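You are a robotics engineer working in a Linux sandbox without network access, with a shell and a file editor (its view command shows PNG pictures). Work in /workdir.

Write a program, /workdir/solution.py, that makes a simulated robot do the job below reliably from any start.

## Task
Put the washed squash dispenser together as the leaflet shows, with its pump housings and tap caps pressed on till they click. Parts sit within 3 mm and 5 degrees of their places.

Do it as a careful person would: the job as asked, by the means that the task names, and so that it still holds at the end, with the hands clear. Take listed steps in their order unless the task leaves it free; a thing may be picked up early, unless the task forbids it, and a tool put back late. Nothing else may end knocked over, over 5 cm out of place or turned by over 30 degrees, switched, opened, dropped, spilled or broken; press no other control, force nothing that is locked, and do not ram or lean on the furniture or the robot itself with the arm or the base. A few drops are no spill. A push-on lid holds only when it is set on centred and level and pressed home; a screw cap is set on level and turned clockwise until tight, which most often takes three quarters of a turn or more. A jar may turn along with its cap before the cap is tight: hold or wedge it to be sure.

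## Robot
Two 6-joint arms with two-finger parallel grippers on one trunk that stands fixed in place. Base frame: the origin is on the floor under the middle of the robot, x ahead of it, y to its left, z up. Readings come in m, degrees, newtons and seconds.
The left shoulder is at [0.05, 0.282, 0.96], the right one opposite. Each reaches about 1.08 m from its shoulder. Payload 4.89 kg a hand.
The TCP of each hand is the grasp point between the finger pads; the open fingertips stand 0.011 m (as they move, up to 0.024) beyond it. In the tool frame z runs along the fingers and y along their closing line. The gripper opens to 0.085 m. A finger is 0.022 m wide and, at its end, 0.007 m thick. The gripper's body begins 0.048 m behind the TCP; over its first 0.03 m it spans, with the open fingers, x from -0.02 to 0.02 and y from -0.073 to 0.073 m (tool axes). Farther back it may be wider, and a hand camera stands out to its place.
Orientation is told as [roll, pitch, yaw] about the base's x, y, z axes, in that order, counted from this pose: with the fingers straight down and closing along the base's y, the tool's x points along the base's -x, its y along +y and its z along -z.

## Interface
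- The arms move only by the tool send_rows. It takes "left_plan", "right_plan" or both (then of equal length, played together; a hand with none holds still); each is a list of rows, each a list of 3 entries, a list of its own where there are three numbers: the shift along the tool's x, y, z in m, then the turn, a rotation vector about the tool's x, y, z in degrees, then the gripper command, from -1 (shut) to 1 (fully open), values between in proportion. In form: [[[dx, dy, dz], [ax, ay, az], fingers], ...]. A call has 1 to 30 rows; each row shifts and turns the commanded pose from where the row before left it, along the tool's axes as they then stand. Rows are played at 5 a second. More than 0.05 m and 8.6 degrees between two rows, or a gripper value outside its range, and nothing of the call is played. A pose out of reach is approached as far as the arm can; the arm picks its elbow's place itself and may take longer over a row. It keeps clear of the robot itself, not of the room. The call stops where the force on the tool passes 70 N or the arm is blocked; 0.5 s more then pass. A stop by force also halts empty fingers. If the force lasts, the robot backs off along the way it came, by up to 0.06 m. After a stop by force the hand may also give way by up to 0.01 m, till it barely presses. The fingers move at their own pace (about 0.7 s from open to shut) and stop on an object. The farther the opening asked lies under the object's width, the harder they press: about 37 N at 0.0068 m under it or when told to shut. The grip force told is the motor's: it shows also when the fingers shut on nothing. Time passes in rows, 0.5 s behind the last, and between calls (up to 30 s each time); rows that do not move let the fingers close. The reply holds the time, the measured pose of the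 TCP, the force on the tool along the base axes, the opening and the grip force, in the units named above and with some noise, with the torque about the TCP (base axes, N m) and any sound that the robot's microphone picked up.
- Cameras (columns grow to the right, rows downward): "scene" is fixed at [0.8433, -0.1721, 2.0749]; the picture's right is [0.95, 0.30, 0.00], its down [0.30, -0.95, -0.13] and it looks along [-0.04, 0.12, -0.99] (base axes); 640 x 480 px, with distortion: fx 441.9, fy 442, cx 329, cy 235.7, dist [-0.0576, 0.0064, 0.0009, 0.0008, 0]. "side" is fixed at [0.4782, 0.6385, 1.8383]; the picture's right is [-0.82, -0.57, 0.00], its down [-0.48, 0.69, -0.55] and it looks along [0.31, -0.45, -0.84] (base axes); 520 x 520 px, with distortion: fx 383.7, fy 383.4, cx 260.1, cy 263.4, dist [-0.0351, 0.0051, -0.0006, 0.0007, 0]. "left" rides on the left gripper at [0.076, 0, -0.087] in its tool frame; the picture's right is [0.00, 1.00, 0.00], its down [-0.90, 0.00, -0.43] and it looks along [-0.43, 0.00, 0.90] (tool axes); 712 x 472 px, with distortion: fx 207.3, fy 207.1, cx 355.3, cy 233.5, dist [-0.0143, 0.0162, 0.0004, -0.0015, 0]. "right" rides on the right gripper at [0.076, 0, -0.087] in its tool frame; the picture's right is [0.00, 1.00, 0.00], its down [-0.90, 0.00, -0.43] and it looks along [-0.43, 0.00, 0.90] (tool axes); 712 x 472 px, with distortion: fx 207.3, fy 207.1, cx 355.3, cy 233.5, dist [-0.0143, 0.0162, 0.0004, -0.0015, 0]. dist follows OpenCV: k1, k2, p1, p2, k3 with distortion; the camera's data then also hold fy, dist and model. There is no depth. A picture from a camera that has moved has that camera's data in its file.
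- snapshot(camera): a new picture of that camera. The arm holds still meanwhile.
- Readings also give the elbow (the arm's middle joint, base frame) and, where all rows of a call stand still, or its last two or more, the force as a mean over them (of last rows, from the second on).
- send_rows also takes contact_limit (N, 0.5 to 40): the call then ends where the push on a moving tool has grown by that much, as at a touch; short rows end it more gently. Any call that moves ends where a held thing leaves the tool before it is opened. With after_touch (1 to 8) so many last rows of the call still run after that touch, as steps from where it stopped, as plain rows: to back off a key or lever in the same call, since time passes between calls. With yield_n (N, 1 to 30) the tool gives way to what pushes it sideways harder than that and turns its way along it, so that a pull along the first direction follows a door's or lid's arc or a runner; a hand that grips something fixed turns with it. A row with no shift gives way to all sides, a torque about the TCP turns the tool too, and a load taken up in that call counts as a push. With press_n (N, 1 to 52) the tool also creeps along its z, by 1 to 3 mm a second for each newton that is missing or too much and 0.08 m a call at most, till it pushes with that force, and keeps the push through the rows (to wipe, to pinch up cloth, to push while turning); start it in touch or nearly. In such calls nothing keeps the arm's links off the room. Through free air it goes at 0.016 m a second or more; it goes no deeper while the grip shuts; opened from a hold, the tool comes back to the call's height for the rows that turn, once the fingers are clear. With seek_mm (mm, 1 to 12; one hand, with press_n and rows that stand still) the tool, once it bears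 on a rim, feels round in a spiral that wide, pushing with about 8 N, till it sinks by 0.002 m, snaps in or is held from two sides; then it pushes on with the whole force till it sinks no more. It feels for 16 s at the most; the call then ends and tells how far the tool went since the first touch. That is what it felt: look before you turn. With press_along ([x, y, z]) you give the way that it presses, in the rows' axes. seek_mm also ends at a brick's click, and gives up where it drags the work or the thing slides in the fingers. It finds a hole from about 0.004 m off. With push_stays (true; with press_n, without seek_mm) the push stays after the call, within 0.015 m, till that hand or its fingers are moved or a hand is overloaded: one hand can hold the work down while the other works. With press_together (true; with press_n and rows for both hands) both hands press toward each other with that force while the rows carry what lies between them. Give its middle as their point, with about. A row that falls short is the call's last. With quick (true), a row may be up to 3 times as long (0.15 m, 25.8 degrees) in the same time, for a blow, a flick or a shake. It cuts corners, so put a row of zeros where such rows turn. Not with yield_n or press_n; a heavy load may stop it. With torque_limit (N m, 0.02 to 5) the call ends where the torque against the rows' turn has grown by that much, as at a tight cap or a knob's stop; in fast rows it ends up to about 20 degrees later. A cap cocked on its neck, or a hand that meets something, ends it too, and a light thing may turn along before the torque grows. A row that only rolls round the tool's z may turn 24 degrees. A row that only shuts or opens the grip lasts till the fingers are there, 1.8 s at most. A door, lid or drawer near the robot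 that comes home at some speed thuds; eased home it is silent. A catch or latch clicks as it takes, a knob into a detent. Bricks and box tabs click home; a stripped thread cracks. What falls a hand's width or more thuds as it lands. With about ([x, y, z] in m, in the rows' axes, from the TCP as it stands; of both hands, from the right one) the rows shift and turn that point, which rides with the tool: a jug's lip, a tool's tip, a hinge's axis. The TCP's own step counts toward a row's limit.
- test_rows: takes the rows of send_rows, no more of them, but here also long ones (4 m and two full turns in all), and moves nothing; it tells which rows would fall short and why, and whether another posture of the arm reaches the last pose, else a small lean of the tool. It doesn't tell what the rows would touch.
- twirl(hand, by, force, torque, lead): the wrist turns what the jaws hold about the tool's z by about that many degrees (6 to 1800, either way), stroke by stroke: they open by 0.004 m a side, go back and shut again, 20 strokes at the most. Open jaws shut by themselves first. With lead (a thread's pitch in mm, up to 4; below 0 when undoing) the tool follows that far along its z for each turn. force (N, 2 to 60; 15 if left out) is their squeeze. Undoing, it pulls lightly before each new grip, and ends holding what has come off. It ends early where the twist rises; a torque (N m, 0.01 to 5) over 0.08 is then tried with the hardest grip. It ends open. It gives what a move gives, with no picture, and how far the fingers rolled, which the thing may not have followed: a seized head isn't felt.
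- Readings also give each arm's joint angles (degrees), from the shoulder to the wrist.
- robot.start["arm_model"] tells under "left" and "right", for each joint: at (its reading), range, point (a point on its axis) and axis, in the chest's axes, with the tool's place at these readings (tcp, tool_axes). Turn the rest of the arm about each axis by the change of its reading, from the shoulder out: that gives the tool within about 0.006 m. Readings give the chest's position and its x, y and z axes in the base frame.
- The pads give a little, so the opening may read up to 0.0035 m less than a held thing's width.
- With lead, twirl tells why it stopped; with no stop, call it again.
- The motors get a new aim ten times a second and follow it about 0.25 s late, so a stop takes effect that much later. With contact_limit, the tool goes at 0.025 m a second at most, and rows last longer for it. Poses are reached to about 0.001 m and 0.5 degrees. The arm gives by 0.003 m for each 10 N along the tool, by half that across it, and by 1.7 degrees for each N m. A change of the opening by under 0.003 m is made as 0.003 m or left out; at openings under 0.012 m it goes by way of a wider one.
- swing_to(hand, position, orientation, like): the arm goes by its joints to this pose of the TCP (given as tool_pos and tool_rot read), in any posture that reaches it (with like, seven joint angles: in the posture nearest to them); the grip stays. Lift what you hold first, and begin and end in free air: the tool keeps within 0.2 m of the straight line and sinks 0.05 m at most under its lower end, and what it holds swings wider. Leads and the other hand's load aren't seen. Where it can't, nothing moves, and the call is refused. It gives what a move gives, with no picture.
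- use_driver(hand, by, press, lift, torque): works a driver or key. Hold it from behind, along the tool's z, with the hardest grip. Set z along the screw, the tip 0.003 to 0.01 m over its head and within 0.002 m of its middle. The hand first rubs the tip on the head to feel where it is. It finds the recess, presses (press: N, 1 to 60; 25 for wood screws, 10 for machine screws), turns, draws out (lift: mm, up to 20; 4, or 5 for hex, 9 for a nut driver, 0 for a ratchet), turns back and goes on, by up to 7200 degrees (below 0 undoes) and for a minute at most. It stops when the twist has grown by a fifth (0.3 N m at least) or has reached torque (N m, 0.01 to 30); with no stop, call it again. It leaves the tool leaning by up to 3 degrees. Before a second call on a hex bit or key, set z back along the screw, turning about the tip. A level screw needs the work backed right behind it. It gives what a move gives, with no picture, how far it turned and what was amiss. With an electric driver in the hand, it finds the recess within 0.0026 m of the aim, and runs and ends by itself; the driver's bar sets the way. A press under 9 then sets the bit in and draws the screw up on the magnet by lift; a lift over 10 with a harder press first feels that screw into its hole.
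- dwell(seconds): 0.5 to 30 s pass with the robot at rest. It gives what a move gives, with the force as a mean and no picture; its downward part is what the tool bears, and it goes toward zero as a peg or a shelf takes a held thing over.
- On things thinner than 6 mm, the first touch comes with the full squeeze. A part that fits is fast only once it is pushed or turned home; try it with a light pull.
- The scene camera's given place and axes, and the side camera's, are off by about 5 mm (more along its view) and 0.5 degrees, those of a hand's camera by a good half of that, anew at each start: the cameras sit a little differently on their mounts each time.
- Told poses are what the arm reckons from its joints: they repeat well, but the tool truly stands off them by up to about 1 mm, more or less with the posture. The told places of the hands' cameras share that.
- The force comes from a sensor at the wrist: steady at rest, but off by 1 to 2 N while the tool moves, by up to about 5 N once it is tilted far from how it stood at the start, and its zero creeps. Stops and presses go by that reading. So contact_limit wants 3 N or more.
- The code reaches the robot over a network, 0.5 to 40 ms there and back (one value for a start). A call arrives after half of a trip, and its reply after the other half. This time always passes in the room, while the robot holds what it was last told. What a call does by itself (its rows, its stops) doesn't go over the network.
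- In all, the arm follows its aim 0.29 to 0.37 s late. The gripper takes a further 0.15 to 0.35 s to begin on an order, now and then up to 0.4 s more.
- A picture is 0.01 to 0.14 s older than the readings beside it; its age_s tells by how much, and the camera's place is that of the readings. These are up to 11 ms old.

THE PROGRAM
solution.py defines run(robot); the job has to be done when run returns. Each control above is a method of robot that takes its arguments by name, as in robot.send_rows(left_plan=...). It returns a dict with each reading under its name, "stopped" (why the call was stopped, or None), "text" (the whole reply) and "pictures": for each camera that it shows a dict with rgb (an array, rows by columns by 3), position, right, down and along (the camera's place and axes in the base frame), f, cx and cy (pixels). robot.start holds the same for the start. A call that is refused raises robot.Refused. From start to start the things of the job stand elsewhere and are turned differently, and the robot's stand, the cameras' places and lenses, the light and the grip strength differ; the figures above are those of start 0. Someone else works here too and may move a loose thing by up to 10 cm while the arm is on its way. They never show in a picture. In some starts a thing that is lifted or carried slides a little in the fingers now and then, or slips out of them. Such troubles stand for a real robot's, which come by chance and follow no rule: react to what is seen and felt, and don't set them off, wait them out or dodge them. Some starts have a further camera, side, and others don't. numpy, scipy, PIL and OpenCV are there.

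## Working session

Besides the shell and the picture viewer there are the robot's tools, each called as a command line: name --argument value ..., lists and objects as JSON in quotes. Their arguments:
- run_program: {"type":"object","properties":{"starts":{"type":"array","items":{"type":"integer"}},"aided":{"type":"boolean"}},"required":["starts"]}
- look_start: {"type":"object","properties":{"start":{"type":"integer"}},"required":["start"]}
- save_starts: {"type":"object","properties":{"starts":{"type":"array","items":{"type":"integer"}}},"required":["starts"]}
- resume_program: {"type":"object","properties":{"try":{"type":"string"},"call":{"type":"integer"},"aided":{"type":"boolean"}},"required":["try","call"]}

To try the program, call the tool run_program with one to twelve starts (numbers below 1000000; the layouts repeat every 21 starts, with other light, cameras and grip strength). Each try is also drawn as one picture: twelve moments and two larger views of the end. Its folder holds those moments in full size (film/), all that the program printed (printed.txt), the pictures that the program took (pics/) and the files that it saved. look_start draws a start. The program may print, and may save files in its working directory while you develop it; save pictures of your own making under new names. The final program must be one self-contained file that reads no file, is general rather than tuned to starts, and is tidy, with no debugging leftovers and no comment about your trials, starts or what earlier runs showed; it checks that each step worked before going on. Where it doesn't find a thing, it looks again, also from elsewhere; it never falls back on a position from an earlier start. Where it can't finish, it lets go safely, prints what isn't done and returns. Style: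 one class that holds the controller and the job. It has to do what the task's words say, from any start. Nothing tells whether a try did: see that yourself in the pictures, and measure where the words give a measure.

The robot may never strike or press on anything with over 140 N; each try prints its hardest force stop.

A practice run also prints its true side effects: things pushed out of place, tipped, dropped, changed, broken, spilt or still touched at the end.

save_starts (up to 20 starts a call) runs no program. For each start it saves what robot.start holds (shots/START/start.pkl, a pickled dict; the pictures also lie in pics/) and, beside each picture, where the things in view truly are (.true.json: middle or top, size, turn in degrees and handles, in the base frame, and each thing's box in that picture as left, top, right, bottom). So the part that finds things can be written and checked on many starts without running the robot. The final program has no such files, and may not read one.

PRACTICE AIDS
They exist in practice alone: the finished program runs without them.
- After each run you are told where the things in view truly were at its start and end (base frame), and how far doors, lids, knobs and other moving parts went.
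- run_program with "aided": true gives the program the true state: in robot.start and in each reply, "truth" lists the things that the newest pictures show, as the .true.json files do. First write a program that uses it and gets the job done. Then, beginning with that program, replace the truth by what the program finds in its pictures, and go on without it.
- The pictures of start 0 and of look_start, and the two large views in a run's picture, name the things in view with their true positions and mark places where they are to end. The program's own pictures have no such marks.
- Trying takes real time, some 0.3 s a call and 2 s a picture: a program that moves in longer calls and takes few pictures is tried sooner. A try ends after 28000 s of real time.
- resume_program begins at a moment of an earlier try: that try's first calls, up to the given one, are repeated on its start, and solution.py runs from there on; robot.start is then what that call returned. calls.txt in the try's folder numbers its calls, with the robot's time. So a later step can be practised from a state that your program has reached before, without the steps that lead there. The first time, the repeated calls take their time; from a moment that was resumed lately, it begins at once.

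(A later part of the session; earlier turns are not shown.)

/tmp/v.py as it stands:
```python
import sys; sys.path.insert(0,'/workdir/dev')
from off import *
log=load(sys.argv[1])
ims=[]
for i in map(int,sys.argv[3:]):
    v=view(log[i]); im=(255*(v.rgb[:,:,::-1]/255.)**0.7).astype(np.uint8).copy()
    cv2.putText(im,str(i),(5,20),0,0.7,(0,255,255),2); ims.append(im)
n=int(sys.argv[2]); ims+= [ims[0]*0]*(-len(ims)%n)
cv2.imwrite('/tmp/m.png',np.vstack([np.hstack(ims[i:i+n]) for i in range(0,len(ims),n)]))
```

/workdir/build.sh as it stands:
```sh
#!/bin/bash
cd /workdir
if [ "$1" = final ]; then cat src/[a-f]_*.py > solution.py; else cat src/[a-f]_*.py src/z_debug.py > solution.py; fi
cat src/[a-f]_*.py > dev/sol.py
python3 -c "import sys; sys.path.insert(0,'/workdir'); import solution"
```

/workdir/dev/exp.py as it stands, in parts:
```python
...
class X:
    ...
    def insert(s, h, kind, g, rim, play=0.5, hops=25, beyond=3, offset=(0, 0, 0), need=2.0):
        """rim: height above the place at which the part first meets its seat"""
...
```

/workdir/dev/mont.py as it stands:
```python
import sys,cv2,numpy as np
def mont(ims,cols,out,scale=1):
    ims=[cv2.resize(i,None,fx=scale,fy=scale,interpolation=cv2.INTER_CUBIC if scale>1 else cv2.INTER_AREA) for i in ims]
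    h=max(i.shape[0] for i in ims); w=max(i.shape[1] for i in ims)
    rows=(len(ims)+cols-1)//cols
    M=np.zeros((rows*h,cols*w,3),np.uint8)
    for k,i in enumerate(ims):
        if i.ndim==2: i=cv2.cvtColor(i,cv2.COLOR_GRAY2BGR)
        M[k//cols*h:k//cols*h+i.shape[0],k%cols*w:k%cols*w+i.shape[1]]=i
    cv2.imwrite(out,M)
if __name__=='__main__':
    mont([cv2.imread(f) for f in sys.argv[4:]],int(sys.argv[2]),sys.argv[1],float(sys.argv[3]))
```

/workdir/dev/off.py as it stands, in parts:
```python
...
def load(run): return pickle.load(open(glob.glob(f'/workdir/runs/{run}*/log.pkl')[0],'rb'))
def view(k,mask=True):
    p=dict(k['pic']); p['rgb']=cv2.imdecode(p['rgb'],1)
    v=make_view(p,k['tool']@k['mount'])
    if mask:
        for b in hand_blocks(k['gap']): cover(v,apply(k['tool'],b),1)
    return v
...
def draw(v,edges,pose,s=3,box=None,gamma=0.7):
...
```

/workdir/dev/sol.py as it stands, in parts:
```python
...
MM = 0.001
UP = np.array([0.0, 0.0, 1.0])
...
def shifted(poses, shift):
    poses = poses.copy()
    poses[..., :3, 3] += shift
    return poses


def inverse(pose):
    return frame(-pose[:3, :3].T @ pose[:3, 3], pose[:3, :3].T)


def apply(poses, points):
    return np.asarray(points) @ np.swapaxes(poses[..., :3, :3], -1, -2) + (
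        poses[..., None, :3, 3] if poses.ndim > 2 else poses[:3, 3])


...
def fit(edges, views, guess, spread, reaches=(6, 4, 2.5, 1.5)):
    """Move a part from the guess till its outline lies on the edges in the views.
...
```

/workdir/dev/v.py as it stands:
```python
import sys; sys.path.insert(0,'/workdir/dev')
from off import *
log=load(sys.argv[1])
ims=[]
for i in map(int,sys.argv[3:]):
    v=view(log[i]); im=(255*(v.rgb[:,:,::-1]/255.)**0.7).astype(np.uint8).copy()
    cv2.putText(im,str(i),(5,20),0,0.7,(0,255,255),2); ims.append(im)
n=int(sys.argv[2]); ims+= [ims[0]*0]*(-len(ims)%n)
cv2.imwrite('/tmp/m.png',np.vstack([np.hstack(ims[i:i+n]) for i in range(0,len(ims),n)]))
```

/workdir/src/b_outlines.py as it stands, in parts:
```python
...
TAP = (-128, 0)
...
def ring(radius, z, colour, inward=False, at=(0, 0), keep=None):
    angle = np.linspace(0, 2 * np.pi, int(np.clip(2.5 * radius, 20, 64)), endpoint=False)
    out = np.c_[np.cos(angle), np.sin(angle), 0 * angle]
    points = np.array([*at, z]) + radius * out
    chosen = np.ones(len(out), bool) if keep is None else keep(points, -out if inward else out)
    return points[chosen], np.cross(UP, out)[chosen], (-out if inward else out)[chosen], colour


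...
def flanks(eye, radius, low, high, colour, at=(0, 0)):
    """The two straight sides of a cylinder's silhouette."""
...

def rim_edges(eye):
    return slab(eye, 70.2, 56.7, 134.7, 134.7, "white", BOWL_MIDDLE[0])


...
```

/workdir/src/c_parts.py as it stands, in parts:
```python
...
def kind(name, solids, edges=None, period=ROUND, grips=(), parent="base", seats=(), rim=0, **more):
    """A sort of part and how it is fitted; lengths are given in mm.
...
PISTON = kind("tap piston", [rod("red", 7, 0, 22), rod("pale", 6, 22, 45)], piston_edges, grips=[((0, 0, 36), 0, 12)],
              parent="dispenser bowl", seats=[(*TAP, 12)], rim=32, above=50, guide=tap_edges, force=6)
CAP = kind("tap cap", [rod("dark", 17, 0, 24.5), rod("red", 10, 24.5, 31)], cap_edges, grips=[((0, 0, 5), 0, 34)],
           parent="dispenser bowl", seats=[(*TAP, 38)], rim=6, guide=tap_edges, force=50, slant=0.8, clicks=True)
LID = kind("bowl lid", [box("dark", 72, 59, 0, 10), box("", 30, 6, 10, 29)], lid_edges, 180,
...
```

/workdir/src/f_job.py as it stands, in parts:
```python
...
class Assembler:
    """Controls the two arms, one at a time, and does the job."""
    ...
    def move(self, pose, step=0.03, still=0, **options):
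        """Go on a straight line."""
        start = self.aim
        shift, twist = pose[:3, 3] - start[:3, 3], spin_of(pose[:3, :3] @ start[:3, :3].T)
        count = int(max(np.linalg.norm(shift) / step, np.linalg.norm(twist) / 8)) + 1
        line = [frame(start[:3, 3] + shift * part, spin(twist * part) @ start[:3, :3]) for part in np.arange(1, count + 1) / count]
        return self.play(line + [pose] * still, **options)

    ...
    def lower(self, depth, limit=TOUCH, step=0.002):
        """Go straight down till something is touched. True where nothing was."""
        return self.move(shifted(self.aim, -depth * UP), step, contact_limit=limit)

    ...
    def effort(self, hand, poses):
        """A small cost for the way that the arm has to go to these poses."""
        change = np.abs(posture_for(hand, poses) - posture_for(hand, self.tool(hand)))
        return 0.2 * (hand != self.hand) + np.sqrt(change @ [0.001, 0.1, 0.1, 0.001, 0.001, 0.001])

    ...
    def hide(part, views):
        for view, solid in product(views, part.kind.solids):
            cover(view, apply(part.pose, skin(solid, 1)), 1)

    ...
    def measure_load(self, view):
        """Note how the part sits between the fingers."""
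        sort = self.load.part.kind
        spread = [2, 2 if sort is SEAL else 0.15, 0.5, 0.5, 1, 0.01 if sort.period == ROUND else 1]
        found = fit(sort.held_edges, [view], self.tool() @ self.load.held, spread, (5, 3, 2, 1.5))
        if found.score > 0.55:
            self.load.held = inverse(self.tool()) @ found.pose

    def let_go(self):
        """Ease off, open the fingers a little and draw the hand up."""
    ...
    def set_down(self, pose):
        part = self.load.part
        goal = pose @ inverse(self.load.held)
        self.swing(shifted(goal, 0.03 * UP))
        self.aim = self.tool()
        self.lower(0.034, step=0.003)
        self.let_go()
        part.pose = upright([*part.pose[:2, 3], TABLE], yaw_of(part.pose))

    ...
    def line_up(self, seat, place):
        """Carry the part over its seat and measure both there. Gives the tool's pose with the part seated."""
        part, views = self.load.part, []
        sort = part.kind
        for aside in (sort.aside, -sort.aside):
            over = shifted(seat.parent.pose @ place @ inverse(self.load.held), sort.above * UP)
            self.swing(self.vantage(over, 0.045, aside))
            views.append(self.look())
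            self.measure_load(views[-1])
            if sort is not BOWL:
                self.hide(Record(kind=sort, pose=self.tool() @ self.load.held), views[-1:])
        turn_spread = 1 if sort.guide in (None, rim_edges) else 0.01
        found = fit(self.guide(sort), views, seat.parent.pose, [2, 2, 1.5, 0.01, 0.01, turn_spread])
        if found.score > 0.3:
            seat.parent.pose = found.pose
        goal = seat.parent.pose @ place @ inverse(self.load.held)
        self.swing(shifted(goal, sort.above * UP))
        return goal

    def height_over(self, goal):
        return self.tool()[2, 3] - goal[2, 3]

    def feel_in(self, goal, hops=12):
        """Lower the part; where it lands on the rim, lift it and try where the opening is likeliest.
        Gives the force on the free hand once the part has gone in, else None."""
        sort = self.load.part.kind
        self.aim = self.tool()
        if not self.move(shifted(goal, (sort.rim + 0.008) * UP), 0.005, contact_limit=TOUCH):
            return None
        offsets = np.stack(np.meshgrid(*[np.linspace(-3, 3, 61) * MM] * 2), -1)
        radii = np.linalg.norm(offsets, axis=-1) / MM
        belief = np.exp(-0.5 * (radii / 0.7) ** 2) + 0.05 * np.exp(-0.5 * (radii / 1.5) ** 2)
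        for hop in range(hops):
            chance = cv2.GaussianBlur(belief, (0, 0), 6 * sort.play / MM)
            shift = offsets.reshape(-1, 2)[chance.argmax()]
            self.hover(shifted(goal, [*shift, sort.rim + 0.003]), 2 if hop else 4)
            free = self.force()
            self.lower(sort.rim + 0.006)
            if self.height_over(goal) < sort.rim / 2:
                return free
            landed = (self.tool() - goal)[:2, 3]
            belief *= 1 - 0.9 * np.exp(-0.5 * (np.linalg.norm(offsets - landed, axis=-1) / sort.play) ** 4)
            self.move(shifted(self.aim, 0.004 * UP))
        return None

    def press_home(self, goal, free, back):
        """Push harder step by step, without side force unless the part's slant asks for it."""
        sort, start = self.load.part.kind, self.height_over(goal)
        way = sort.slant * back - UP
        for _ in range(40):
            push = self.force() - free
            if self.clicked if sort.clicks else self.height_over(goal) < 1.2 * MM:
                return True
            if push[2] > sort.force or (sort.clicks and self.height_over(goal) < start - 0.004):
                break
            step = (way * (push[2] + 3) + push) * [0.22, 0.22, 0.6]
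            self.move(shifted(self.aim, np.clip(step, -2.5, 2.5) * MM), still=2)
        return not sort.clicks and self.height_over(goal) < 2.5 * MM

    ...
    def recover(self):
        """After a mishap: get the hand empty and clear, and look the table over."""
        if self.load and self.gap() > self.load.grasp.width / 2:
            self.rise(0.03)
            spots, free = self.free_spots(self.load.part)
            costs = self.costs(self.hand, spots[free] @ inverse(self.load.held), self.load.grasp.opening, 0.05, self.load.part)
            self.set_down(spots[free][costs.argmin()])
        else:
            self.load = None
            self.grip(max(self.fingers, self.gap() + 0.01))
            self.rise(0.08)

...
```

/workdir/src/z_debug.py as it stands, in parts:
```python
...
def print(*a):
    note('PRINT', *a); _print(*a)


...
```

View /tmp/m.png

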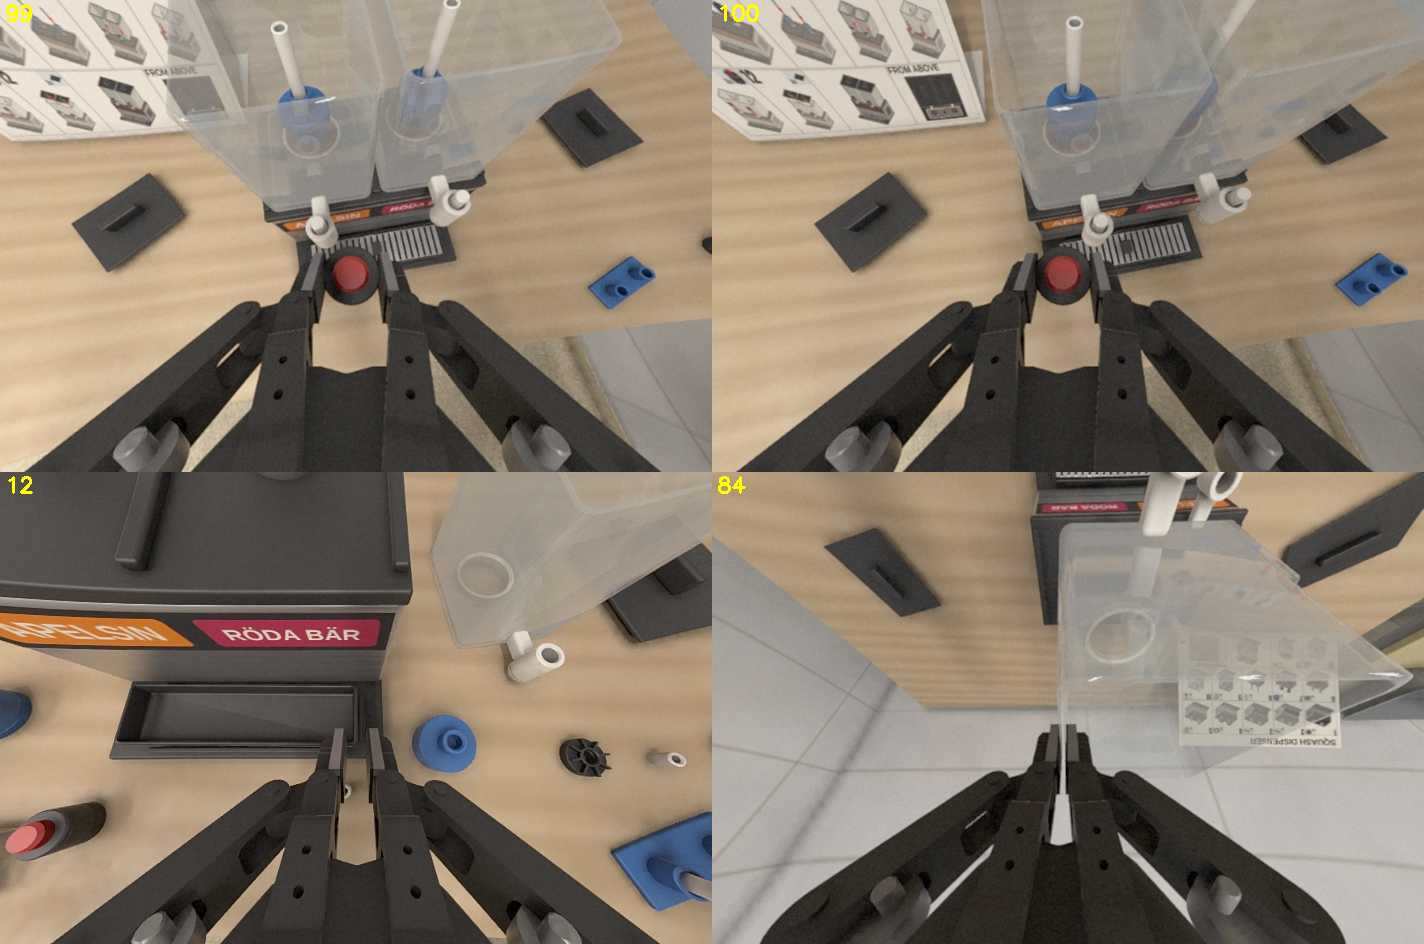

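```bash
cd /workdir && python3 - <<'E'
import re
p='src/f_job.py'; s=open(p).read()
s=s.replace('''            self.lower(sort.rim + 0.006)
            if self.height_over(goal) < sort.rim / 2:
                return free
''','''            self.lower(sort.rim + 0.006)
            if sort.rim / 2 < self.height_over(goal) < 0.007:
                self.move(shifted(self.aim, -0.003 * UP), still=2)
            if self.height_over(goal) < sort.rim / 2:
                return free
''')
s=s.replace('''        sort, start = self.load.part.kind, self.height_over(goal)
''','''        sort = self.load.part.kind
''')
s=s.replace('''(sort.clicks and self.height_over(goal) < start - 0.004)''','''self.height_over(goal) < -0.0045''')
s=s.replace('''        self.lower(0.034, step=0.003)
        self.let_go()
''','''        if self.lower(0.04, step=0.003) and self.height_over(goal) > 0.002:
            raise RuntimeError(f"the {part.kind.name} can't be set down there")
        self.let_go()
''')
s=s.replace('''costs = self.costs(self.hand, spots[free] @ inverse(self.load.held), self.load.grasp.opening, 0.05, self.load.part)
''','''tools = shifted(spots[free] @ inverse(self.load.held), 0.004 * UP)
            costs = self.costs(self.hand, tools, self.load.grasp.opening, 0.05) + self.effort(self.hand, tools)
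''')
s=s.replace("[2, 2, 1.5, 0.01, 0.01, turn_spread]","[2, 2, 0.7, 0.01, 0.01, turn_spread]")
open(p,'w').write(s)
p='src/b_outlines.py'; s=open(p).read()
s=s.replace('''def rim_edges(eye):''','''def filled_tap_edges(eye):
    return [ring(12.3, 44, "white", at=TAP)] + flanks(eye, 12.3, 24, 44, "white", TAP)


def rim_edges(eye):''')
open(p,'w').write(s)
p='src/c_parts.py'; s=open(p).read()
s=s.replace("rim=6, guide=tap_edges, force=50","rim=6, guide=filled_tap_edges, force=50")
open(p,'w').write(s)
E
./build.sh; cd dev; cat > /tmp/t5.py <<'E'
import sys; sys.path.insert(0,'/workdir/dev')
from off import *
log=load('017')
ims=[]
for ii in ((99,100),(101,102),(94,95)):
    vs=[view(log[i]) for i in ii]
    for i,v in zip(ii,vs): Assembler.hide(Record(kind=CAP if i>98 else PISTON,pose=log[i]['tool']@log[i]['load'][1]),[v])
    bowl=[p[1] for p in log[99]['parts'] if p[0]=='dispenser bowl' and p[1][1,3]>0][0]
    for e in (tap_edges,filled_tap_edges):
        f=fit(e,vs,bowl,[2,2,.7,.01,.01,.01]); print(ii,e.__name__,round(f.score,2),apply(f.pose,np.array([*TAP,44])*MM)/MM,f.doubt[:3])
    ims+=[draw(v,filled_tap_edges,f.pose,5) for v in vs]
mont(ims,6,'/tmp/m.png')
E
python3 /tmp/t5.py
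```

```text
(99, 100) tap_edges 0.58 [821.5  63.8 919.4] [0.3 0.2 0.6]
(99, 100) filled_tap_edges 0.8 [821.8  63.8 919.4] [0.3 0.2 0.6]
(101, 102) tap_edges 0.62 [823.4  64.5 919.4] [0.3 0.2 0.6]
(101, 102) filled_tap_edges 0.83 [823.7  64.4 919.5] [0.3 0.2 0.6]
(94, 95) tap_edges 0.95 [821.8  64.2 919.1] [0.2 0.2 0.6]
(94, 95) filled_tap_edges 0.93 [821.7  64.2 919.2] [0.2 0.2 0.6]
```

View /tmp/m.png

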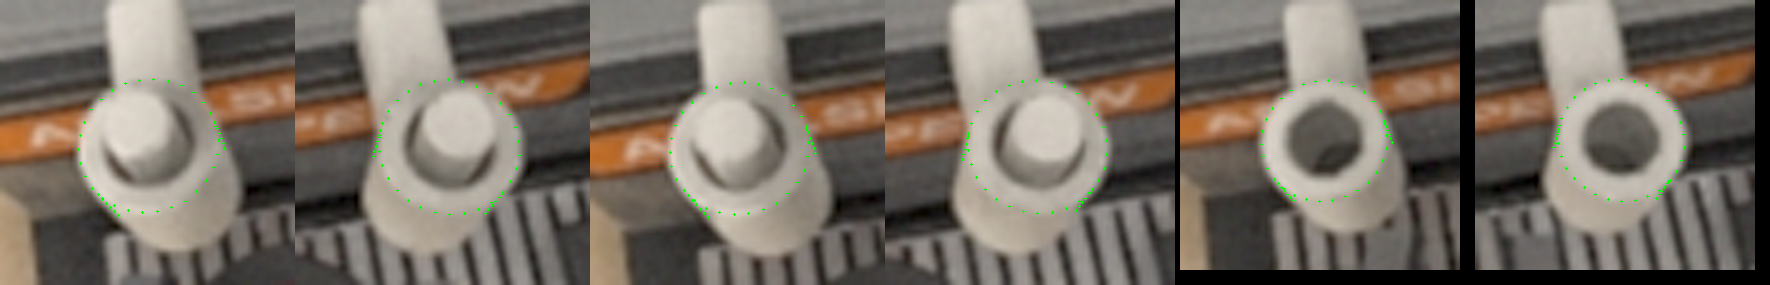

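run_program --starts '[1,2,3,4,5,14]' --aided true

```text
start 1: the program ran to its end; ended at 1263 s after 700 calls; force stops 0; side effects: none; picture: runs/018_start1/film.png
truly, at the start (base frame, m): drip pan middle [0.673, -0.039, 0.751], turned -90.0 degrees; drip grid middle [0.641, 0.301, 0.755], turned -88.0 degrees; bowl seal middle [0.778, 0.461, 0.745], turned -85.0 degrees; pump bush middle [0.639, -0.183, 0.747], turned 30.0 degrees; impeller middle [0.862, -0.373, 0.746], turned -60.0 degrees; spray tube middle [0.664, -0.334, 0.777], turned -113.0 degrees; dispenser bowl middle [0.879, 0.233, 0.808], turned -85.0 degrees; tap piston middle [0.725, -0.261, 0.762], turned -66.0 degrees; bowl lid middle [0.983, 0.433, 0.755], turned 35.0 degrees; bowl seal middle [0.67, 0.526, 0.745], turned -129.0 degrees; pump bush middle [0.62, -0.222, 0.747], turned 120.0 degrees; impeller middle [0.775, -0.33, 0.746], turned -154.0 degrees; spray tube middle [0.645, -0.381, 0.777], turned -113.0 degrees; dispenser bowl middle [1.044, -0.243, 0.808], turned 93.0 degrees; tap piston middle [0.658, -0.248, 0.762], turned 110.0 degrees; bowl lid middle [0.909, -0.522, 0.755], turned -169.0 degrees
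truly, at the end (base frame, m): drip pan middle [0.768, -0.001, 0.763], turned -90.0 degrees; drip grid middle [0.767, 0.0, 0.771], turned 90.0 degrees; bowl seal middle [0.9, 0.062, 0.899], turned -115.0 degrees; impeller middle [0.862, -0.373, 0.746], turned -60.0 degrees; spray tube middle [0.664, -0.334, 0.777], turned -113.0 degrees; dispenser bowl middle [0.879, 0.233, 0.808], turned -85.0 degrees; tap piston middle [0.725, -0.261, 0.762], turned -66.0 degrees; bowl lid middle [0.983, 0.433, 0.755], turned 35.0 degrees; bowl seal middle [0.9, -0.064, 0.883], turned -176.0 degrees; pump bush middle [0.9, 0.062, 0.912], turned 139.0 degrees; impeller middle [0.892, -0.208, 0.755], turned -120.0 degrees; spray tube middle [0.645, -0.381, 0.777], turned -113.0 degrees; dispenser bowl middle [1.061, -0.242, 0.808], turned 94.0 degrees; tap piston middle [0.658, -0.248, 0.762], turned 110.0 degrees; bowl lid middle [0.909, -0.522, 0.755], turned -169.0 degrees; pump housing middle [0.713, 0.193, 0.76], turned -101.0 degrees
trying again: the fingers missed the bowl seal
trying again: the impeller doesn't go in
trying again: the impeller doesn't go in
trying again: the impeller isn't where it was
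trying again: the impeller doesn't go in
trying again: the impeller isn't where it was
stopped: the impeller couldn't be fitted; not done: impeller, impeller, pump housing, pump housing, spray tube, spray tube, dispenser bowl, dispenser bowl, tap piston, tap piston, tap cap, tap cap, bowl lid, bowl lid
pan grid seal seal bush bush3 impe12! impe12! impe12! impe12! impe12! impe12! 1381s

start 2: the program ran to its end; ended at 542 s after 244 calls; force stops 0; side effects: none; picture: runs/018_start2/film.png
truly, at the start (base frame, m): drip pan middle [0.653, 0.129, 0.751], turned -101.0 degrees; drip grid middle [0.637, 0.401, 0.755], turned -90.0 degrees; bowl seal middle [0.712, 0.566, 0.745], turned -83.0 degrees; pump bush middle [0.771, -0.339, 0.747], turned -86.0 degrees; impeller middle [0.631, -0.074, 0.746], turned 30.0 degrees; spray tube middle [0.633, -0.267, 0.777], turned -94.0 degrees; dispenser bowl middle [0.916, 0.359, 0.808], turned -68.0 degrees; tap piston middle [0.683, -0.223, 0.762], turned 164.0 degrees; bowl lid middle [0.856, 0.549, 0.755], turned 92.0 degrees; bowl seal middle [0.721, 0.426, 0.745], turned -74.0 degrees; pump bush middle [0.69, -0.055, 0.747], turned 119.0 degrees; impeller middle [0.736, -0.124, 0.746], turned 40.0 degrees; spray tube middle [0.63, -0.317, 0.777], turned -94.0 degrees; dispenser bowl middle [0.885, -0.12, 0.808], turned -91.0 degrees; tap piston middle [0.871, -0.215, 0.762], turned -105.0 degrees; bowl lid middle [0.909, -0.331, 0.755], turned -21.0 degrees
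truly, at the end (base frame, m): drip pan middle [0.767, 0.109, 0.763], turned -86.0 degrees; drip grid middle [0.767, 0.109, 0.771], turned 95.0 degrees; bowl seal middle [0.91, 0.042, 0.904], turned -91.0 degrees; pump bush middle [0.771, -0.339, 0.747], turned -86.0 degrees; impeller middle [0.631, -0.074, 0.746], turned 30.0 degrees; spray tube middle [0.633, -0.267, 0.777], turned -94.0 degrees; dispenser bowl middle [0.916, 0.359, 0.808], turned -68.0 degrees; tap piston middle [0.683, -0.223, 0.762], turned 164.0 degrees; bowl lid middle [0.856, 0.549, 0.755], turned 92.0 degrees; bowl seal middle [0.894, 0.183, 0.883], turned -99.0 degrees; impeller middle [0.736, -0.124, 0.746], turned 40.0 degrees; spray tube middle [0.63, -0.317, 0.777], turned -94.0 degrees; dispenser bowl middle [0.885, -0.12, 0.808], turned -91.0 degrees; tap piston middle [0.871, -0.215, 0.762], turned -105.0 degrees; bowl lid middle [0.909, -0.331, 0.755], turned -21.0 degrees; pump housing middle [0.753, 0.328, 0.76], turned -75.0 degrees
trying again: the arm was stopped: stopped in row 6 (left hand): the held thing left the tool; the commanded pose is now the measured one
trying again: the arm was stopped: stopped in row 3 (left hand): the held thing left the tool; the commanded pose is now the measured one
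trying again: no bowl seal is to be seen
trying again: no bowl seal is to be seen
trying again: no bowl seal is to be seen
stopped: the bowl seal couldn't be fitted; not done: bowl seal, pump bush, pump bush, impeller, impeller, pump housing, pump housing, spray tube, spray tube, dispenser bowl, dispenser bowl, tap piston, tap piston, tap cap, tap cap, bowl lid, bowl lid
pan grid seal seal0! seal 527s

start 3: the program ran to its end; ended at 2242 s after 1260 calls; force stops 0; side effects: none; picture: runs/018_start3/film.png
truly, at the start (base frame, m): drip pan middle [0.641, -0.023, 0.751], turned -96.0 degrees; drip grid middle [0.639, 0.297, 0.755], turned -97.0 degrees; bowl seal middle [0.771, 0.531, 0.745], turned -137.0 degrees; pump bush middle [0.62, -0.257, 0.747], turned -80.0 degrees; impeller middle [0.827, -0.274, 0.746], turned -177.0 degrees; spray tube middle [0.641, -0.366, 0.777], turned -96.0 degrees; dispenser bowl middle [0.913, 0.235, 0.808], turned -81.0 degrees; tap piston middle [0.7, -0.456, 0.762], turned 67.0 degrees; bowl lid middle [0.983, 0.422, 0.755], turned 24.0 degrees; bowl seal middle [0.787, 0.382, 0.745], turned -61.0 degrees; pump bush middle [0.69, -0.25, 0.747], turned 37.0 degrees; impeller middle [0.752, -0.286, 0.746], turned -154.0 degrees; spray tube middle [0.636, -0.415, 0.777], turned -96.0 degrees; dispenser bowl middle [0.957, -0.25, 0.808], turned 9.0 degrees; tap piston middle [0.831, -0.321, 0.762], turned -157.0 degrees; bowl lid middle [0.82, -0.496, 0.755], turned 178.0 degrees
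truly, at the end (base frame, m): drip pan middle [0.768, 0.001, 0.763], turned -90.0 degrees; drip grid middle [0.767, 0.0, 0.771], turned 90.0 degrees; bowl seal middle [0.901, -0.063, 0.885], turned -179.0 degrees; pump bush middle [0.9, 0.063, 0.912], turned -44.0 degrees; impeller middle [0.899, 0.063, 0.911], turned -124.0 degrees; spray tube middle [0.9, -0.063, 0.958], turned -76.0 degrees; dispenser bowl middle [0.856, 0.063, 0.942], turned -89.0 degrees; tap piston middle [0.774, 0.061, 0.909], turned 107.0 degrees; bowl lid middle [0.983, 0.422, 0.755], turned 24.0 degrees; bowl seal middle [0.901, 0.063, 0.886], turned -84.0 degrees; impeller middle [0.9, -0.063, 0.917], turned -134.0 degrees; spray tube middle [0.9, 0.063, 0.958], turned -47.0 degrees; dispenser bowl middle [0.856, -0.064, 0.942], turned -90.0 degrees; tap piston middle [0.774, -0.064, 0.909], turned -137.0 degrees; bowl lid middle [0.82, -0.496, 0.755], turned 178.0 degrees; pump housing middle [0.9, 0.063, 0.92], turned 19.0 degrees
trying again: the impeller doesn't go in
trying again: the impeller doesn't go in
trying again: the pump housing slipped out of the fingers
trying again: the pump housing doesn't go in
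trying again: the pump housing doesn't go in
trying again: the dispenser bowl slipped out of the fingers
trying again: the fingers missed the bowl lid
trying again: the fingers missed the bowl lid
trying again: the fingers missed the bowl lid
trying again: the fingers missed the bowl lid
trying again: the fingers missed the bowl lid
stopped: the bowl lid couldn't be fitted; not done: bowl lid, bowl lid
pan grid seal seal bush bush impe12! impe12! impe12! impe impe impe hous hous12! hous12! hous12! hous12! hous2 tube tube bowl bowl pist pist cap cap 2675s

start 4: the program ran to its end; ended at 935 s after 563 calls; force stops 1, the hardest at 100 N; side effects: sd housing0 is still touched; picture: runs/018_start4/film.png
truly, at the start (base frame, m): drip pan middle [0.667, -0.008, 0.751], turned -86.0 degrees; drip grid middle [0.643, 0.322, 0.755], turned 98.0 degrees; bowl seal middle [0.699, 0.485, 0.745], turned 154.0 degrees; pump bush middle [0.612, -0.199, 0.747], turned 33.0 degrees; impeller middle [0.738, -0.27, 0.746], turned -83.0 degrees; spray tube middle [0.669, -0.394, 0.777], turned -85.0 degrees; dispenser bowl middle [0.936, 0.272, 0.808], turned -99.0 degrees; tap piston middle [0.979, -0.43, 0.762], turned -172.0 degrees; bowl lid middle [0.896, 0.448, 0.755], turned -170.0 degrees; bowl seal middle [0.774, 0.304, 0.745], turned -95.0 degrees; pump bush middle [0.618, -0.351, 0.747], turned 76.0 degrees; impeller middle [0.728, -0.341, 0.746], turned -89.0 degrees; spray tube middle [0.673, -0.444, 0.777], turned -85.0 degrees; dispenser bowl middle [0.913, -0.275, 0.808], turned 67.0 degrees; tap piston middle [0.776, -0.4, 0.762], turned -174.0 degrees; bowl lid middle [0.833, -0.485, 0.755], turned 93.0 degrees
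truly, at the end (base frame, m): drip pan middle [0.767, 0.0, 0.763], turned -90.0 degrees; drip grid middle [0.767, -0.001, 0.771], turned -90.0 degrees; bowl seal middle [0.9, -0.064, 0.88], turned 115.0 degrees; pump bush middle [0.9, -0.064, 0.912], turned 52.0 degrees; impeller middle [0.9, -0.064, 0.911], turned -63.0 degrees; spray tube middle [0.669, -0.394, 0.777], turned -85.0 degrees; dispenser bowl middle [0.936, 0.272, 0.808], turned -99.0 degrees; tap piston middle [0.979, -0.43, 0.762], turned -172.0 degrees; bowl lid middle [0.896, 0.448, 0.755], turned -170.0 degrees; bowl seal middle [0.901, 0.062, 0.88], turned -116.0 degrees; pump bush middle [0.9, 0.063, 0.912], turned 103.0 degrees; impeller middle [0.9, 0.063, 0.922], turned -31.0 degrees; spray tube middle [0.673, -0.444, 0.777], turned -85.0 degrees; dispenser bowl middle [0.799, -0.313, 0.808], turned 61.0 degrees; tap piston middle [0.776, -0.4, 0.762], turned -174.0 degrees; bowl lid middle [0.833, -0.485, 0.755], turned 93.0 degrees
trying again: the impeller doesn't go in
trying again: the impeller isn't where it was
trying again: the pump housing doesn't go in
stopped: the arm was stopped: stopped in row 18 (right hand): the force on the tool passed its limit at 100 N (the readings are from after the stop); the commanded pose is now the measured one; not done: pump housing, spray tube, spray tube, dispenser bowl, dispenser bowl, tap piston, tap piston, tap cap, tap cap, bowl lid, bowl lid
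pan grid seal seal bush bush impe impe12! impe12! impe2 hous hous12! hous12! 1201s

start 5: the program ran to its end; ended at 949 s after 553 calls; force stops 0; side effects: none; picture: runs/018_start5/film.png
truly, at the start (base frame, m): drip pan middle [0.64, -0.088, 0.751], turned -90.0 degrees; drip grid middle [0.635, 0.366, 0.755], turned -94.0 degrees; bowl seal middle [0.769, 0.308, 0.745], turned 135.0 degrees; pump bush middle [0.791, -0.459, 0.747], turned -74.0 degrees; impeller middle [0.775, -0.372, 0.746], turned -114.0 degrees; spray tube middle [0.64, -0.459, 0.777], turned -88.0 degrees; dispenser bowl middle [0.887, 0.168, 0.808], turned -88.0 degrees; tap piston middle [0.7, -0.377, 0.762], turned 146.0 degrees; bowl lid middle [0.925, 0.395, 0.755], turned 55.0 degrees; bowl seal middle [0.776, 0.418, 0.745], turned -91.0 degrees; pump bush middle [0.767, -0.621, 0.747], turned 141.0 degrees; impeller middle [0.716, -0.48, 0.746], turned 100.0 degrees; spray tube middle [0.642, -0.509, 0.777], turned -88.0 degrees; dispenser bowl middle [0.919, -0.277, 0.808], turned -91.0 degrees; tap piston middle [1.083, -0.342, 0.762], turned -142.0 degrees; bowl lid middle [0.914, -0.488, 0.755], turned 84.0 degrees
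truly, at the end (base frame, m): drip pan middle [0.769, -0.05, 0.763], turned -90.0 degrees; drip grid middle [0.769, -0.05, 0.771], turned 90.0 degrees; bowl seal middle [0.901, 0.013, 0.88], turned 115.0 degrees; impeller middle [0.9, -0.113, 0.911], turned -75.0 degrees; spray tube middle [0.9, -0.113, 0.958], turned -67.0 degrees; dispenser bowl middle [0.855, 0.013, 0.942], turned -91.0 degrees; tap piston middle [0.773, -0.112, 0.909], turned 165.0 degrees; bowl lid middle [0.88, 0.013, 1.018], turned -91.0 degrees; bowl seal middle [0.9, -0.113, 0.884], turned -122.0 degrees; impeller middle [0.9, 0.013, 0.911], turned -150.0 degrees; spray tube middle [0.9, 0.013, 0.958], turned -48.0 degrees; dispenser bowl middle [0.855, -0.113, 0.942], turned -91.0 degrees; tap piston middle [0.773, 0.014, 0.909], turned -123.0 degrees; bowl lid middle [0.879, -0.114, 1.018], turned 89.0 degrees; pump housing middle [0.9, 0.013, 0.92], turned 139.0 degrees; tap cap middle [0.773, 0.014, 0.928], turned -112.0 degrees
pan grid2 seal5 seal bush bush impe impe hous hous tube tube bowl bowl pist pist cap cap lid lid 1114s

start 14: the program ran to its end; ended at 1293 s after 764 calls; force stops 0; side effects: none; picture: runs/018_start14/film.png
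truly, at the start (base frame, m): drip pan middle [0.569, -0.352, 0.751], turned -143.0 degrees; drip grid middle [0.765, -0.13, 0.755], turned -132.0 degrees; bowl seal middle [1.001, -0.1, 0.745], turned 95.0 degrees; pump bush middle [0.395, -0.533, 0.747], turned 175.0 degrees; impeller middle [0.321, -0.564, 0.746], turned -3.0 degrees; spray tube middle [0.292, -0.681, 0.777], turned -124.0 degrees; dispenser bowl middle [0.925, -0.39, 0.808], turned -132.0 degrees; tap piston middle [0.237, -0.651, 0.762], turned 113.0 degrees; bowl lid middle [1.058, -0.264, 0.755], turned 11.0 degrees; bowl seal middle [0.91, -0.169, 0.745], turned -165.0 degrees; pump bush middle [0.333, -0.818, 0.747], turned -9.0 degrees; impeller middle [0.355, -0.75, 0.746], turned 47.0 degrees; spray tube middle [0.265, -0.723, 0.777], turned -124.0 degrees; dispenser bowl middle [0.579, -0.688, 0.808], turned -136.0 degrees; tap piston middle [0.411, -0.572, 0.762], turned 94.0 degrees; bowl lid middle [0.464, -0.797, 0.755], turned -129.0 degrees
truly, at the end (base frame, m): drip pan middle [0.65, -0.437, 0.763], turned -135.0 degrees; drip grid middle [0.649, -0.436, 0.771], turned -135.0 degrees; bowl seal middle [0.698, -0.575, 0.882], turned 73.0 degrees; pump bush middle [0.698, -0.575, 0.912], turned 174.0 degrees; impeller middle [0.698, -0.575, 0.921], turned 6.0 degrees; spray tube middle [0.292, -0.681, 0.777], turned -124.0 degrees; dispenser bowl middle [0.925, -0.39, 0.808], turned -132.0 degrees; tap piston middle [0.237, -0.651, 0.762], turned 113.0 degrees; bowl lid middle [1.058, -0.264, 0.755], turned 11.0 degrees; bowl seal middle [0.787, -0.486, 0.882], turned 176.0 degrees; impeller middle [0.788, -0.486, 0.911], turned 107.0 degrees; spray tube middle [0.265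, -0.723, 0.777], turned -124.0 degrees; dispenser bowl middle [0.579, -0.688, 0.808], turned -136.0 degrees; tap piston middle [0.411, -0.572, 0.762], turned 94.0 degrees; bowl lid middle [0.464, -0.797, 0.755], turned -129.0 degrees; pump housing middle [0.787, -0.486, 0.92], turned 64.0 degrees
trying again: the impeller doesn't go in
trying again: the impeller doesn't go in
trying again: the pump housing doesn't go in
trying again: the fingers missed the pump housing
trying again: the pump housing isn't where it was
trying again: the pump housing isn't where it was
trying again: the fingers missed the pump housing
stopped: the pump housing couldn't be fitted; not done: pump housing, spray tube, spray tube, dispenser bowl, dispenser bowl, tap piston, tap piston, tap cap, tap cap, bowl lid, bowl lid
pan grid seal seal bush bush impe12! impe12! impe12! impe12! impe impe hous hous12! hous12! 1570s
```

```bash
cd /workdir
grep -v "find \|fit camera" runs/018_start1/notes.txt | cut -c1-150 | sed -n 24,135p
```

```text
   look 15 truth-est [-1. -0. -1.] tilt 0 yaw 0
   fit measure_load 0.82/55 d [0.1 0. 0.2] [0. 0. 0.1]
   look 16 truth-est [-1.  0. -0.] tilt 0 yaw 0
   fit measure_load 0.91/61 d [-0. -0. 0.] [-0. -0.1 -0. ]
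   fit line_up 1.00/41 d [-0. -0.4 0.2] [ 0. -0. -0.2]
   lower #64 touch [-0.4  0.1  0.6] F [0.1 0.2 1.4]
   look 17 
   fit check 0.93/78 d [-0.4 -0.2 0.9] [ 0.1 1.1 -0. ]
   placed drip grid truth-est [-1.  0.  0.] tilt 0 yaw 0
== #69 t=150 bowl seal left cost 4.9 lean 40 w6 from [788.  435.2 769.8] roll 151 to [900.3  34.8 934.5] roll 145  0.3s
   look 18 
   fit approach 0.98/100 d [ 0.9 0.5 -0.2] [0. 0. 0.]
== #71 t=155 bowl seal left cost 4.8 lean 40 w6 from [788.3 436.2 769.6] roll 152 to [900.3  34.8 934.5] roll 145  0.3s
   grip 0.0 38.6N
PRINT trying again: the fingers missed the bowl seal
== #93 t=197 bowl seal left cost 5.6 lean 40 w6 from [798.9 536.4 769.7] roll 113 to [875.   71.2 934.5] roll 111  0.2s
   look 27 
   fit approach 1.00/97 d [ 0.2 0.5 -0.2] [ 0. -0. 0.]
== #96 t=218 bowl seal left cost 5.0 lean 40 w6 from [798.4 536.7 769.5] roll 113 to [875.   71.2 934.5] roll 111  0.2s
   grip 5.6 48.2N
   look 28 truth-est [-1. -5.  1.] tilt 0 yaw 0
   fit measure_load 1.00/51 d [-3.8 0.2 -0.2] [ 0. -0.1 -0. ]
   look 29 truth-est [-1. -0.  1.] tilt 0 yaw 0
   fit measure_load 0.91/49 d [0.3 0.1 0.1] [0. 0.2 0. ]
   look 30 truth-est [-0. -1.  1.] tilt 0 yaw 0
   fit measure_load 0.98/52 d [-0.2 0.1 0.1] [0. 0.1 0. ]
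   fit line_up 0.96/214 d [-0. 0.9 0.3] [-0. 0. 0.3]
   lower #110 touch [ 0.2 -0.1 -0.2] F [-0.1 -0.2  0.7]
   lower #119 touch [-0.6 -0.1 18.3] F [ 0.7 -0.8  2.2]
   lower #125 touch [ 0.2 -0.5 18.5] F [0.8 0.3 1.3]
   lower #130 touch [-0.1  0.3 18. ] F [-2.4 -0.4  2.7]
   look 31 
   fit check 0.26/32 d [0.9 0.2 0.5] [0. 0.5 0. ]
   placed bowl seal truth-est [-0. -1. 14.] tilt 7 yaw 0
== #134 t=285 bowl seal left cost 5.9 lean 40 w6 from [644.9 535.7 769.9] roll 153 to [886.5 -39.5 934.8] roll 150  0.1s
   look 32 
   fit approach 1.00/100 d [-0. -0.3 -0.2] [ 0. -0. 0.]
== #136 t=290 bowl seal left cost 5.7 lean 40 w6 from [645.1 535.5 769.7] roll 153 to [886.5 -39.5 934.8] roll 150  0.1s
   grip 6.4 49.2N
   look 33 truth-est [-3. -3.  1.] tilt 1 yaw 0
   fit measure_load 1.00/55 d [-3.3 -0.4 -0.1] [-0.1 -0.3 0. ]
   look 34 truth-est [-0.  0.  1.] tilt 0 yaw 0
   fit measure_load 0.98/54 d [0.1 0.2 0.1] [-0.1 0.1 -0. ]
   look 35 truth-est [-1. -1.  2.] tilt 1 yaw 0
   fit measure_load 0.98/54 d [-0.2 0. 0.1] [-0. 0.1 -0. ]
   fit line_up 0.93/287 d [ 0.4 -0.1 -0.5] [-0. -0. 0.1]
   lower #152 touch [-0.2  0.5  0.1] F [ 0.7 -0.1  1.6]
   lower #161 touch [-0.1 -0.5 19.3] F [-0.5  0.3  1. ]
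   lower #167 free [ 0.3 -0.5  3. ] F [-1.   0.1 13.7]
   lower #173 free [ 0.5 -0.1  3. ] F [-2.2  2.9 12.2]
   look 36 
   fit check 0.58/70 d [ 0.9 -0.3 3. ] [0. 0.2 0. ]
   placed bowl seal truth-est [-1. -1.  2.] tilt 3 yaw 0
== #177 t=362 pump bush left cost 3.1 lean 40 w12 from [ 641.7 -173.3  769.5] roll -110 to [897.6 -54.  938.3] roll -131  0.2s
   look 37 
   fit approach 1.00/40 d [ 1. -0.9 0. ] [ 0. 0. -0.]
== #180 t=373 pump bush left cost 2.6 lean 40 w12 from [ 640.7 -174.1  769.5] roll -110 to [897.6 -54.  938.3] roll -131  0.2s
   grip 12.4 50.6N
   look 38 truth-est [ 1.  1. -0.] tilt 0 yaw 0
   fit measure_load 0.70/21 d [ 0.3 -0. 0. ] [-0. -0.2 0. ]
   look 39 truth-est [-1.  1. -0.] tilt 0 yaw 0
   fit measure_load 0.60/18 d [ 0.4 0. -0. ] [ 0. -0. -0.]
   look 40 truth-est [0. 1. 0.] tilt 0 yaw 0
   fit measure_load 0.60/18 d [ 0.1 0. -0. ] [0. 0.1 0. ]
   fit line_up 0.96/176 d [-0.3 -0.7 0.1] [ 0. 0. -0.1]
   lower #195 touch [-0.1 -0.3  0.3] F [-0.3 -0.7  1.7]
   look 41 
   fit check 0.85/34 d [-0.3 -0.4 0.3] [ 0.1 -0.2 -0. ]
   placed pump bush truth-est [-0.  1.  0.] tilt 0 yaw 0
== #200 t=402 pump bush left cost 3.2 lean 40 w12 from [ 616.9 -212.1  769.5] roll -150 to [894.2  69.5 938.4] roll -145  0.1s
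   look 42 
   fit approach 1.00/40 d [ 1. -0.5 0. ] [ 0. 0. -0.]
== #202 t=406 pump bush left cost 3.0 lean 40 w12 from [ 616.8 -213.2  769.5] roll -150 to [894.2  69.5 938.4] roll -145  0.1s
   grip 12.4 50.7N
   look 43 truth-est [-0.  0.  0.] tilt 0 yaw 0
   fit measure_load 0.77/23 d [ 0.5 -0. -0. ] [-0. -0.1 0. ]
   look 44 truth-est [-0.  1.  1.] tilt 0 yaw 0
   fit measure_load 0.73/22 d [-1. 0. 0.] [-0. 0. -0.]
   look 45 truth-est [-0. -0.  0.] tilt 1 yaw 0
   fit measure_load 0.53/16 d [-0.2 0. 0. ] [-0. 0.2 -0. ]
   fit line_up 0.91/288 d [-0.2 0.1 0.2] [-0. -0. 0.1]
   lower #215 touch [ 0.  -0.1 12.7] F [ 0.4  0.3 -0.4]
   lower #219 touch [ 0.1  0.9 12.4] F [-0.5  0.2  0.5]
   lower #222 free [-0.2 -0.1 -0.3] F [0.2 0.  3.2]
   look 46 
   fit check 0.95/38 d [ 0.3 -0. 0.4] [-0. -0.1 0. ]
   placed pump bush truth-est [-0. -0.  0.] tilt 0 yaw 0
== #227 t=442 impeller right cost 2.5 lean 40 w36 from [ 772.9 -338.4  767.6] roll 94 to [900.3 -72.5 936.5] roll 95  0.1s
   look 47 
   fit approach 1.00/44 d [ 0.3 0.4 -0. ] [-0. -0. 0.]
== #230 t=453 impeller right cost 1.9 lean 40 w36 from [ 772.7 -338.   767.6] roll 94 to [900.3 -72.5 936.5] roll 95  0.1s
   grip 35.2 50.9N
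   look 48 truth-est [ 0. -1.  0.] tilt 0 yaw 0
   fit measure_load 1.00/33 d [-0.2 -0. -0.1] [0. 0. 0.]
   look 49 truth-est [ 0. -1.  0.] tilt 0 yaw 0
   fit measure_load 0.52/17 d [ 0. -0. 0.] [ 0. -0. -0.]
   look 50 truth-est [ 0. -1.  0.] tilt 0 yaw 0
   fit measure_load 0.79/26 d [ 0.1 -0. 0. ] [ 0. -0. -0.]
   fit line_up 0.80/246 d [-0. 0.8 0. ] [ 0. 0. -0.1]
   lower #244 touch [-0.  -0.3 12.1] F [0.5 0.3 1.1]
   lower #248 touch [-0.2  0.7 12. ] F [1.4 0.3 0.7]
   lower #251 touch [ 0.3  0.2 12. ] F [1.2 0.6 0.8]
   lower #255 touch [-0.4  0.  11.8] F [-2.2 -1.6  0.4]
   lower #259 touch [ 0.3 -0.4 11.8] F [-0.9  0.2  0.1]
   lower #263 touch [-0.1 -0.7 12. ] F [-2.2 -0.7  1.3]
   lower #267 touch [ 0.6 -0.5 11.9] F [1.9 0.2 0.1]
   lower #271 touch [ 0.7  0.3 11.8] F [1.2 2.6 0.1]
   lower #275 touch [-0.4  0.  11.6] F [-3.9  0.2 -0.4]
   lower #279 touch [-0.6 -0.5 11.9] F [-1.5 -2.3  1.4]
   lower #283 touch [-0.9  0.1 12. ] F [-1.8 -0.1  1. ]
   lower #287 touch [ 0.5  0.9 11.8] F [2.9 0.3 0.6]
   look 51 truth-est [ 0. -1.  0.] tilt 1 yaw 0
```

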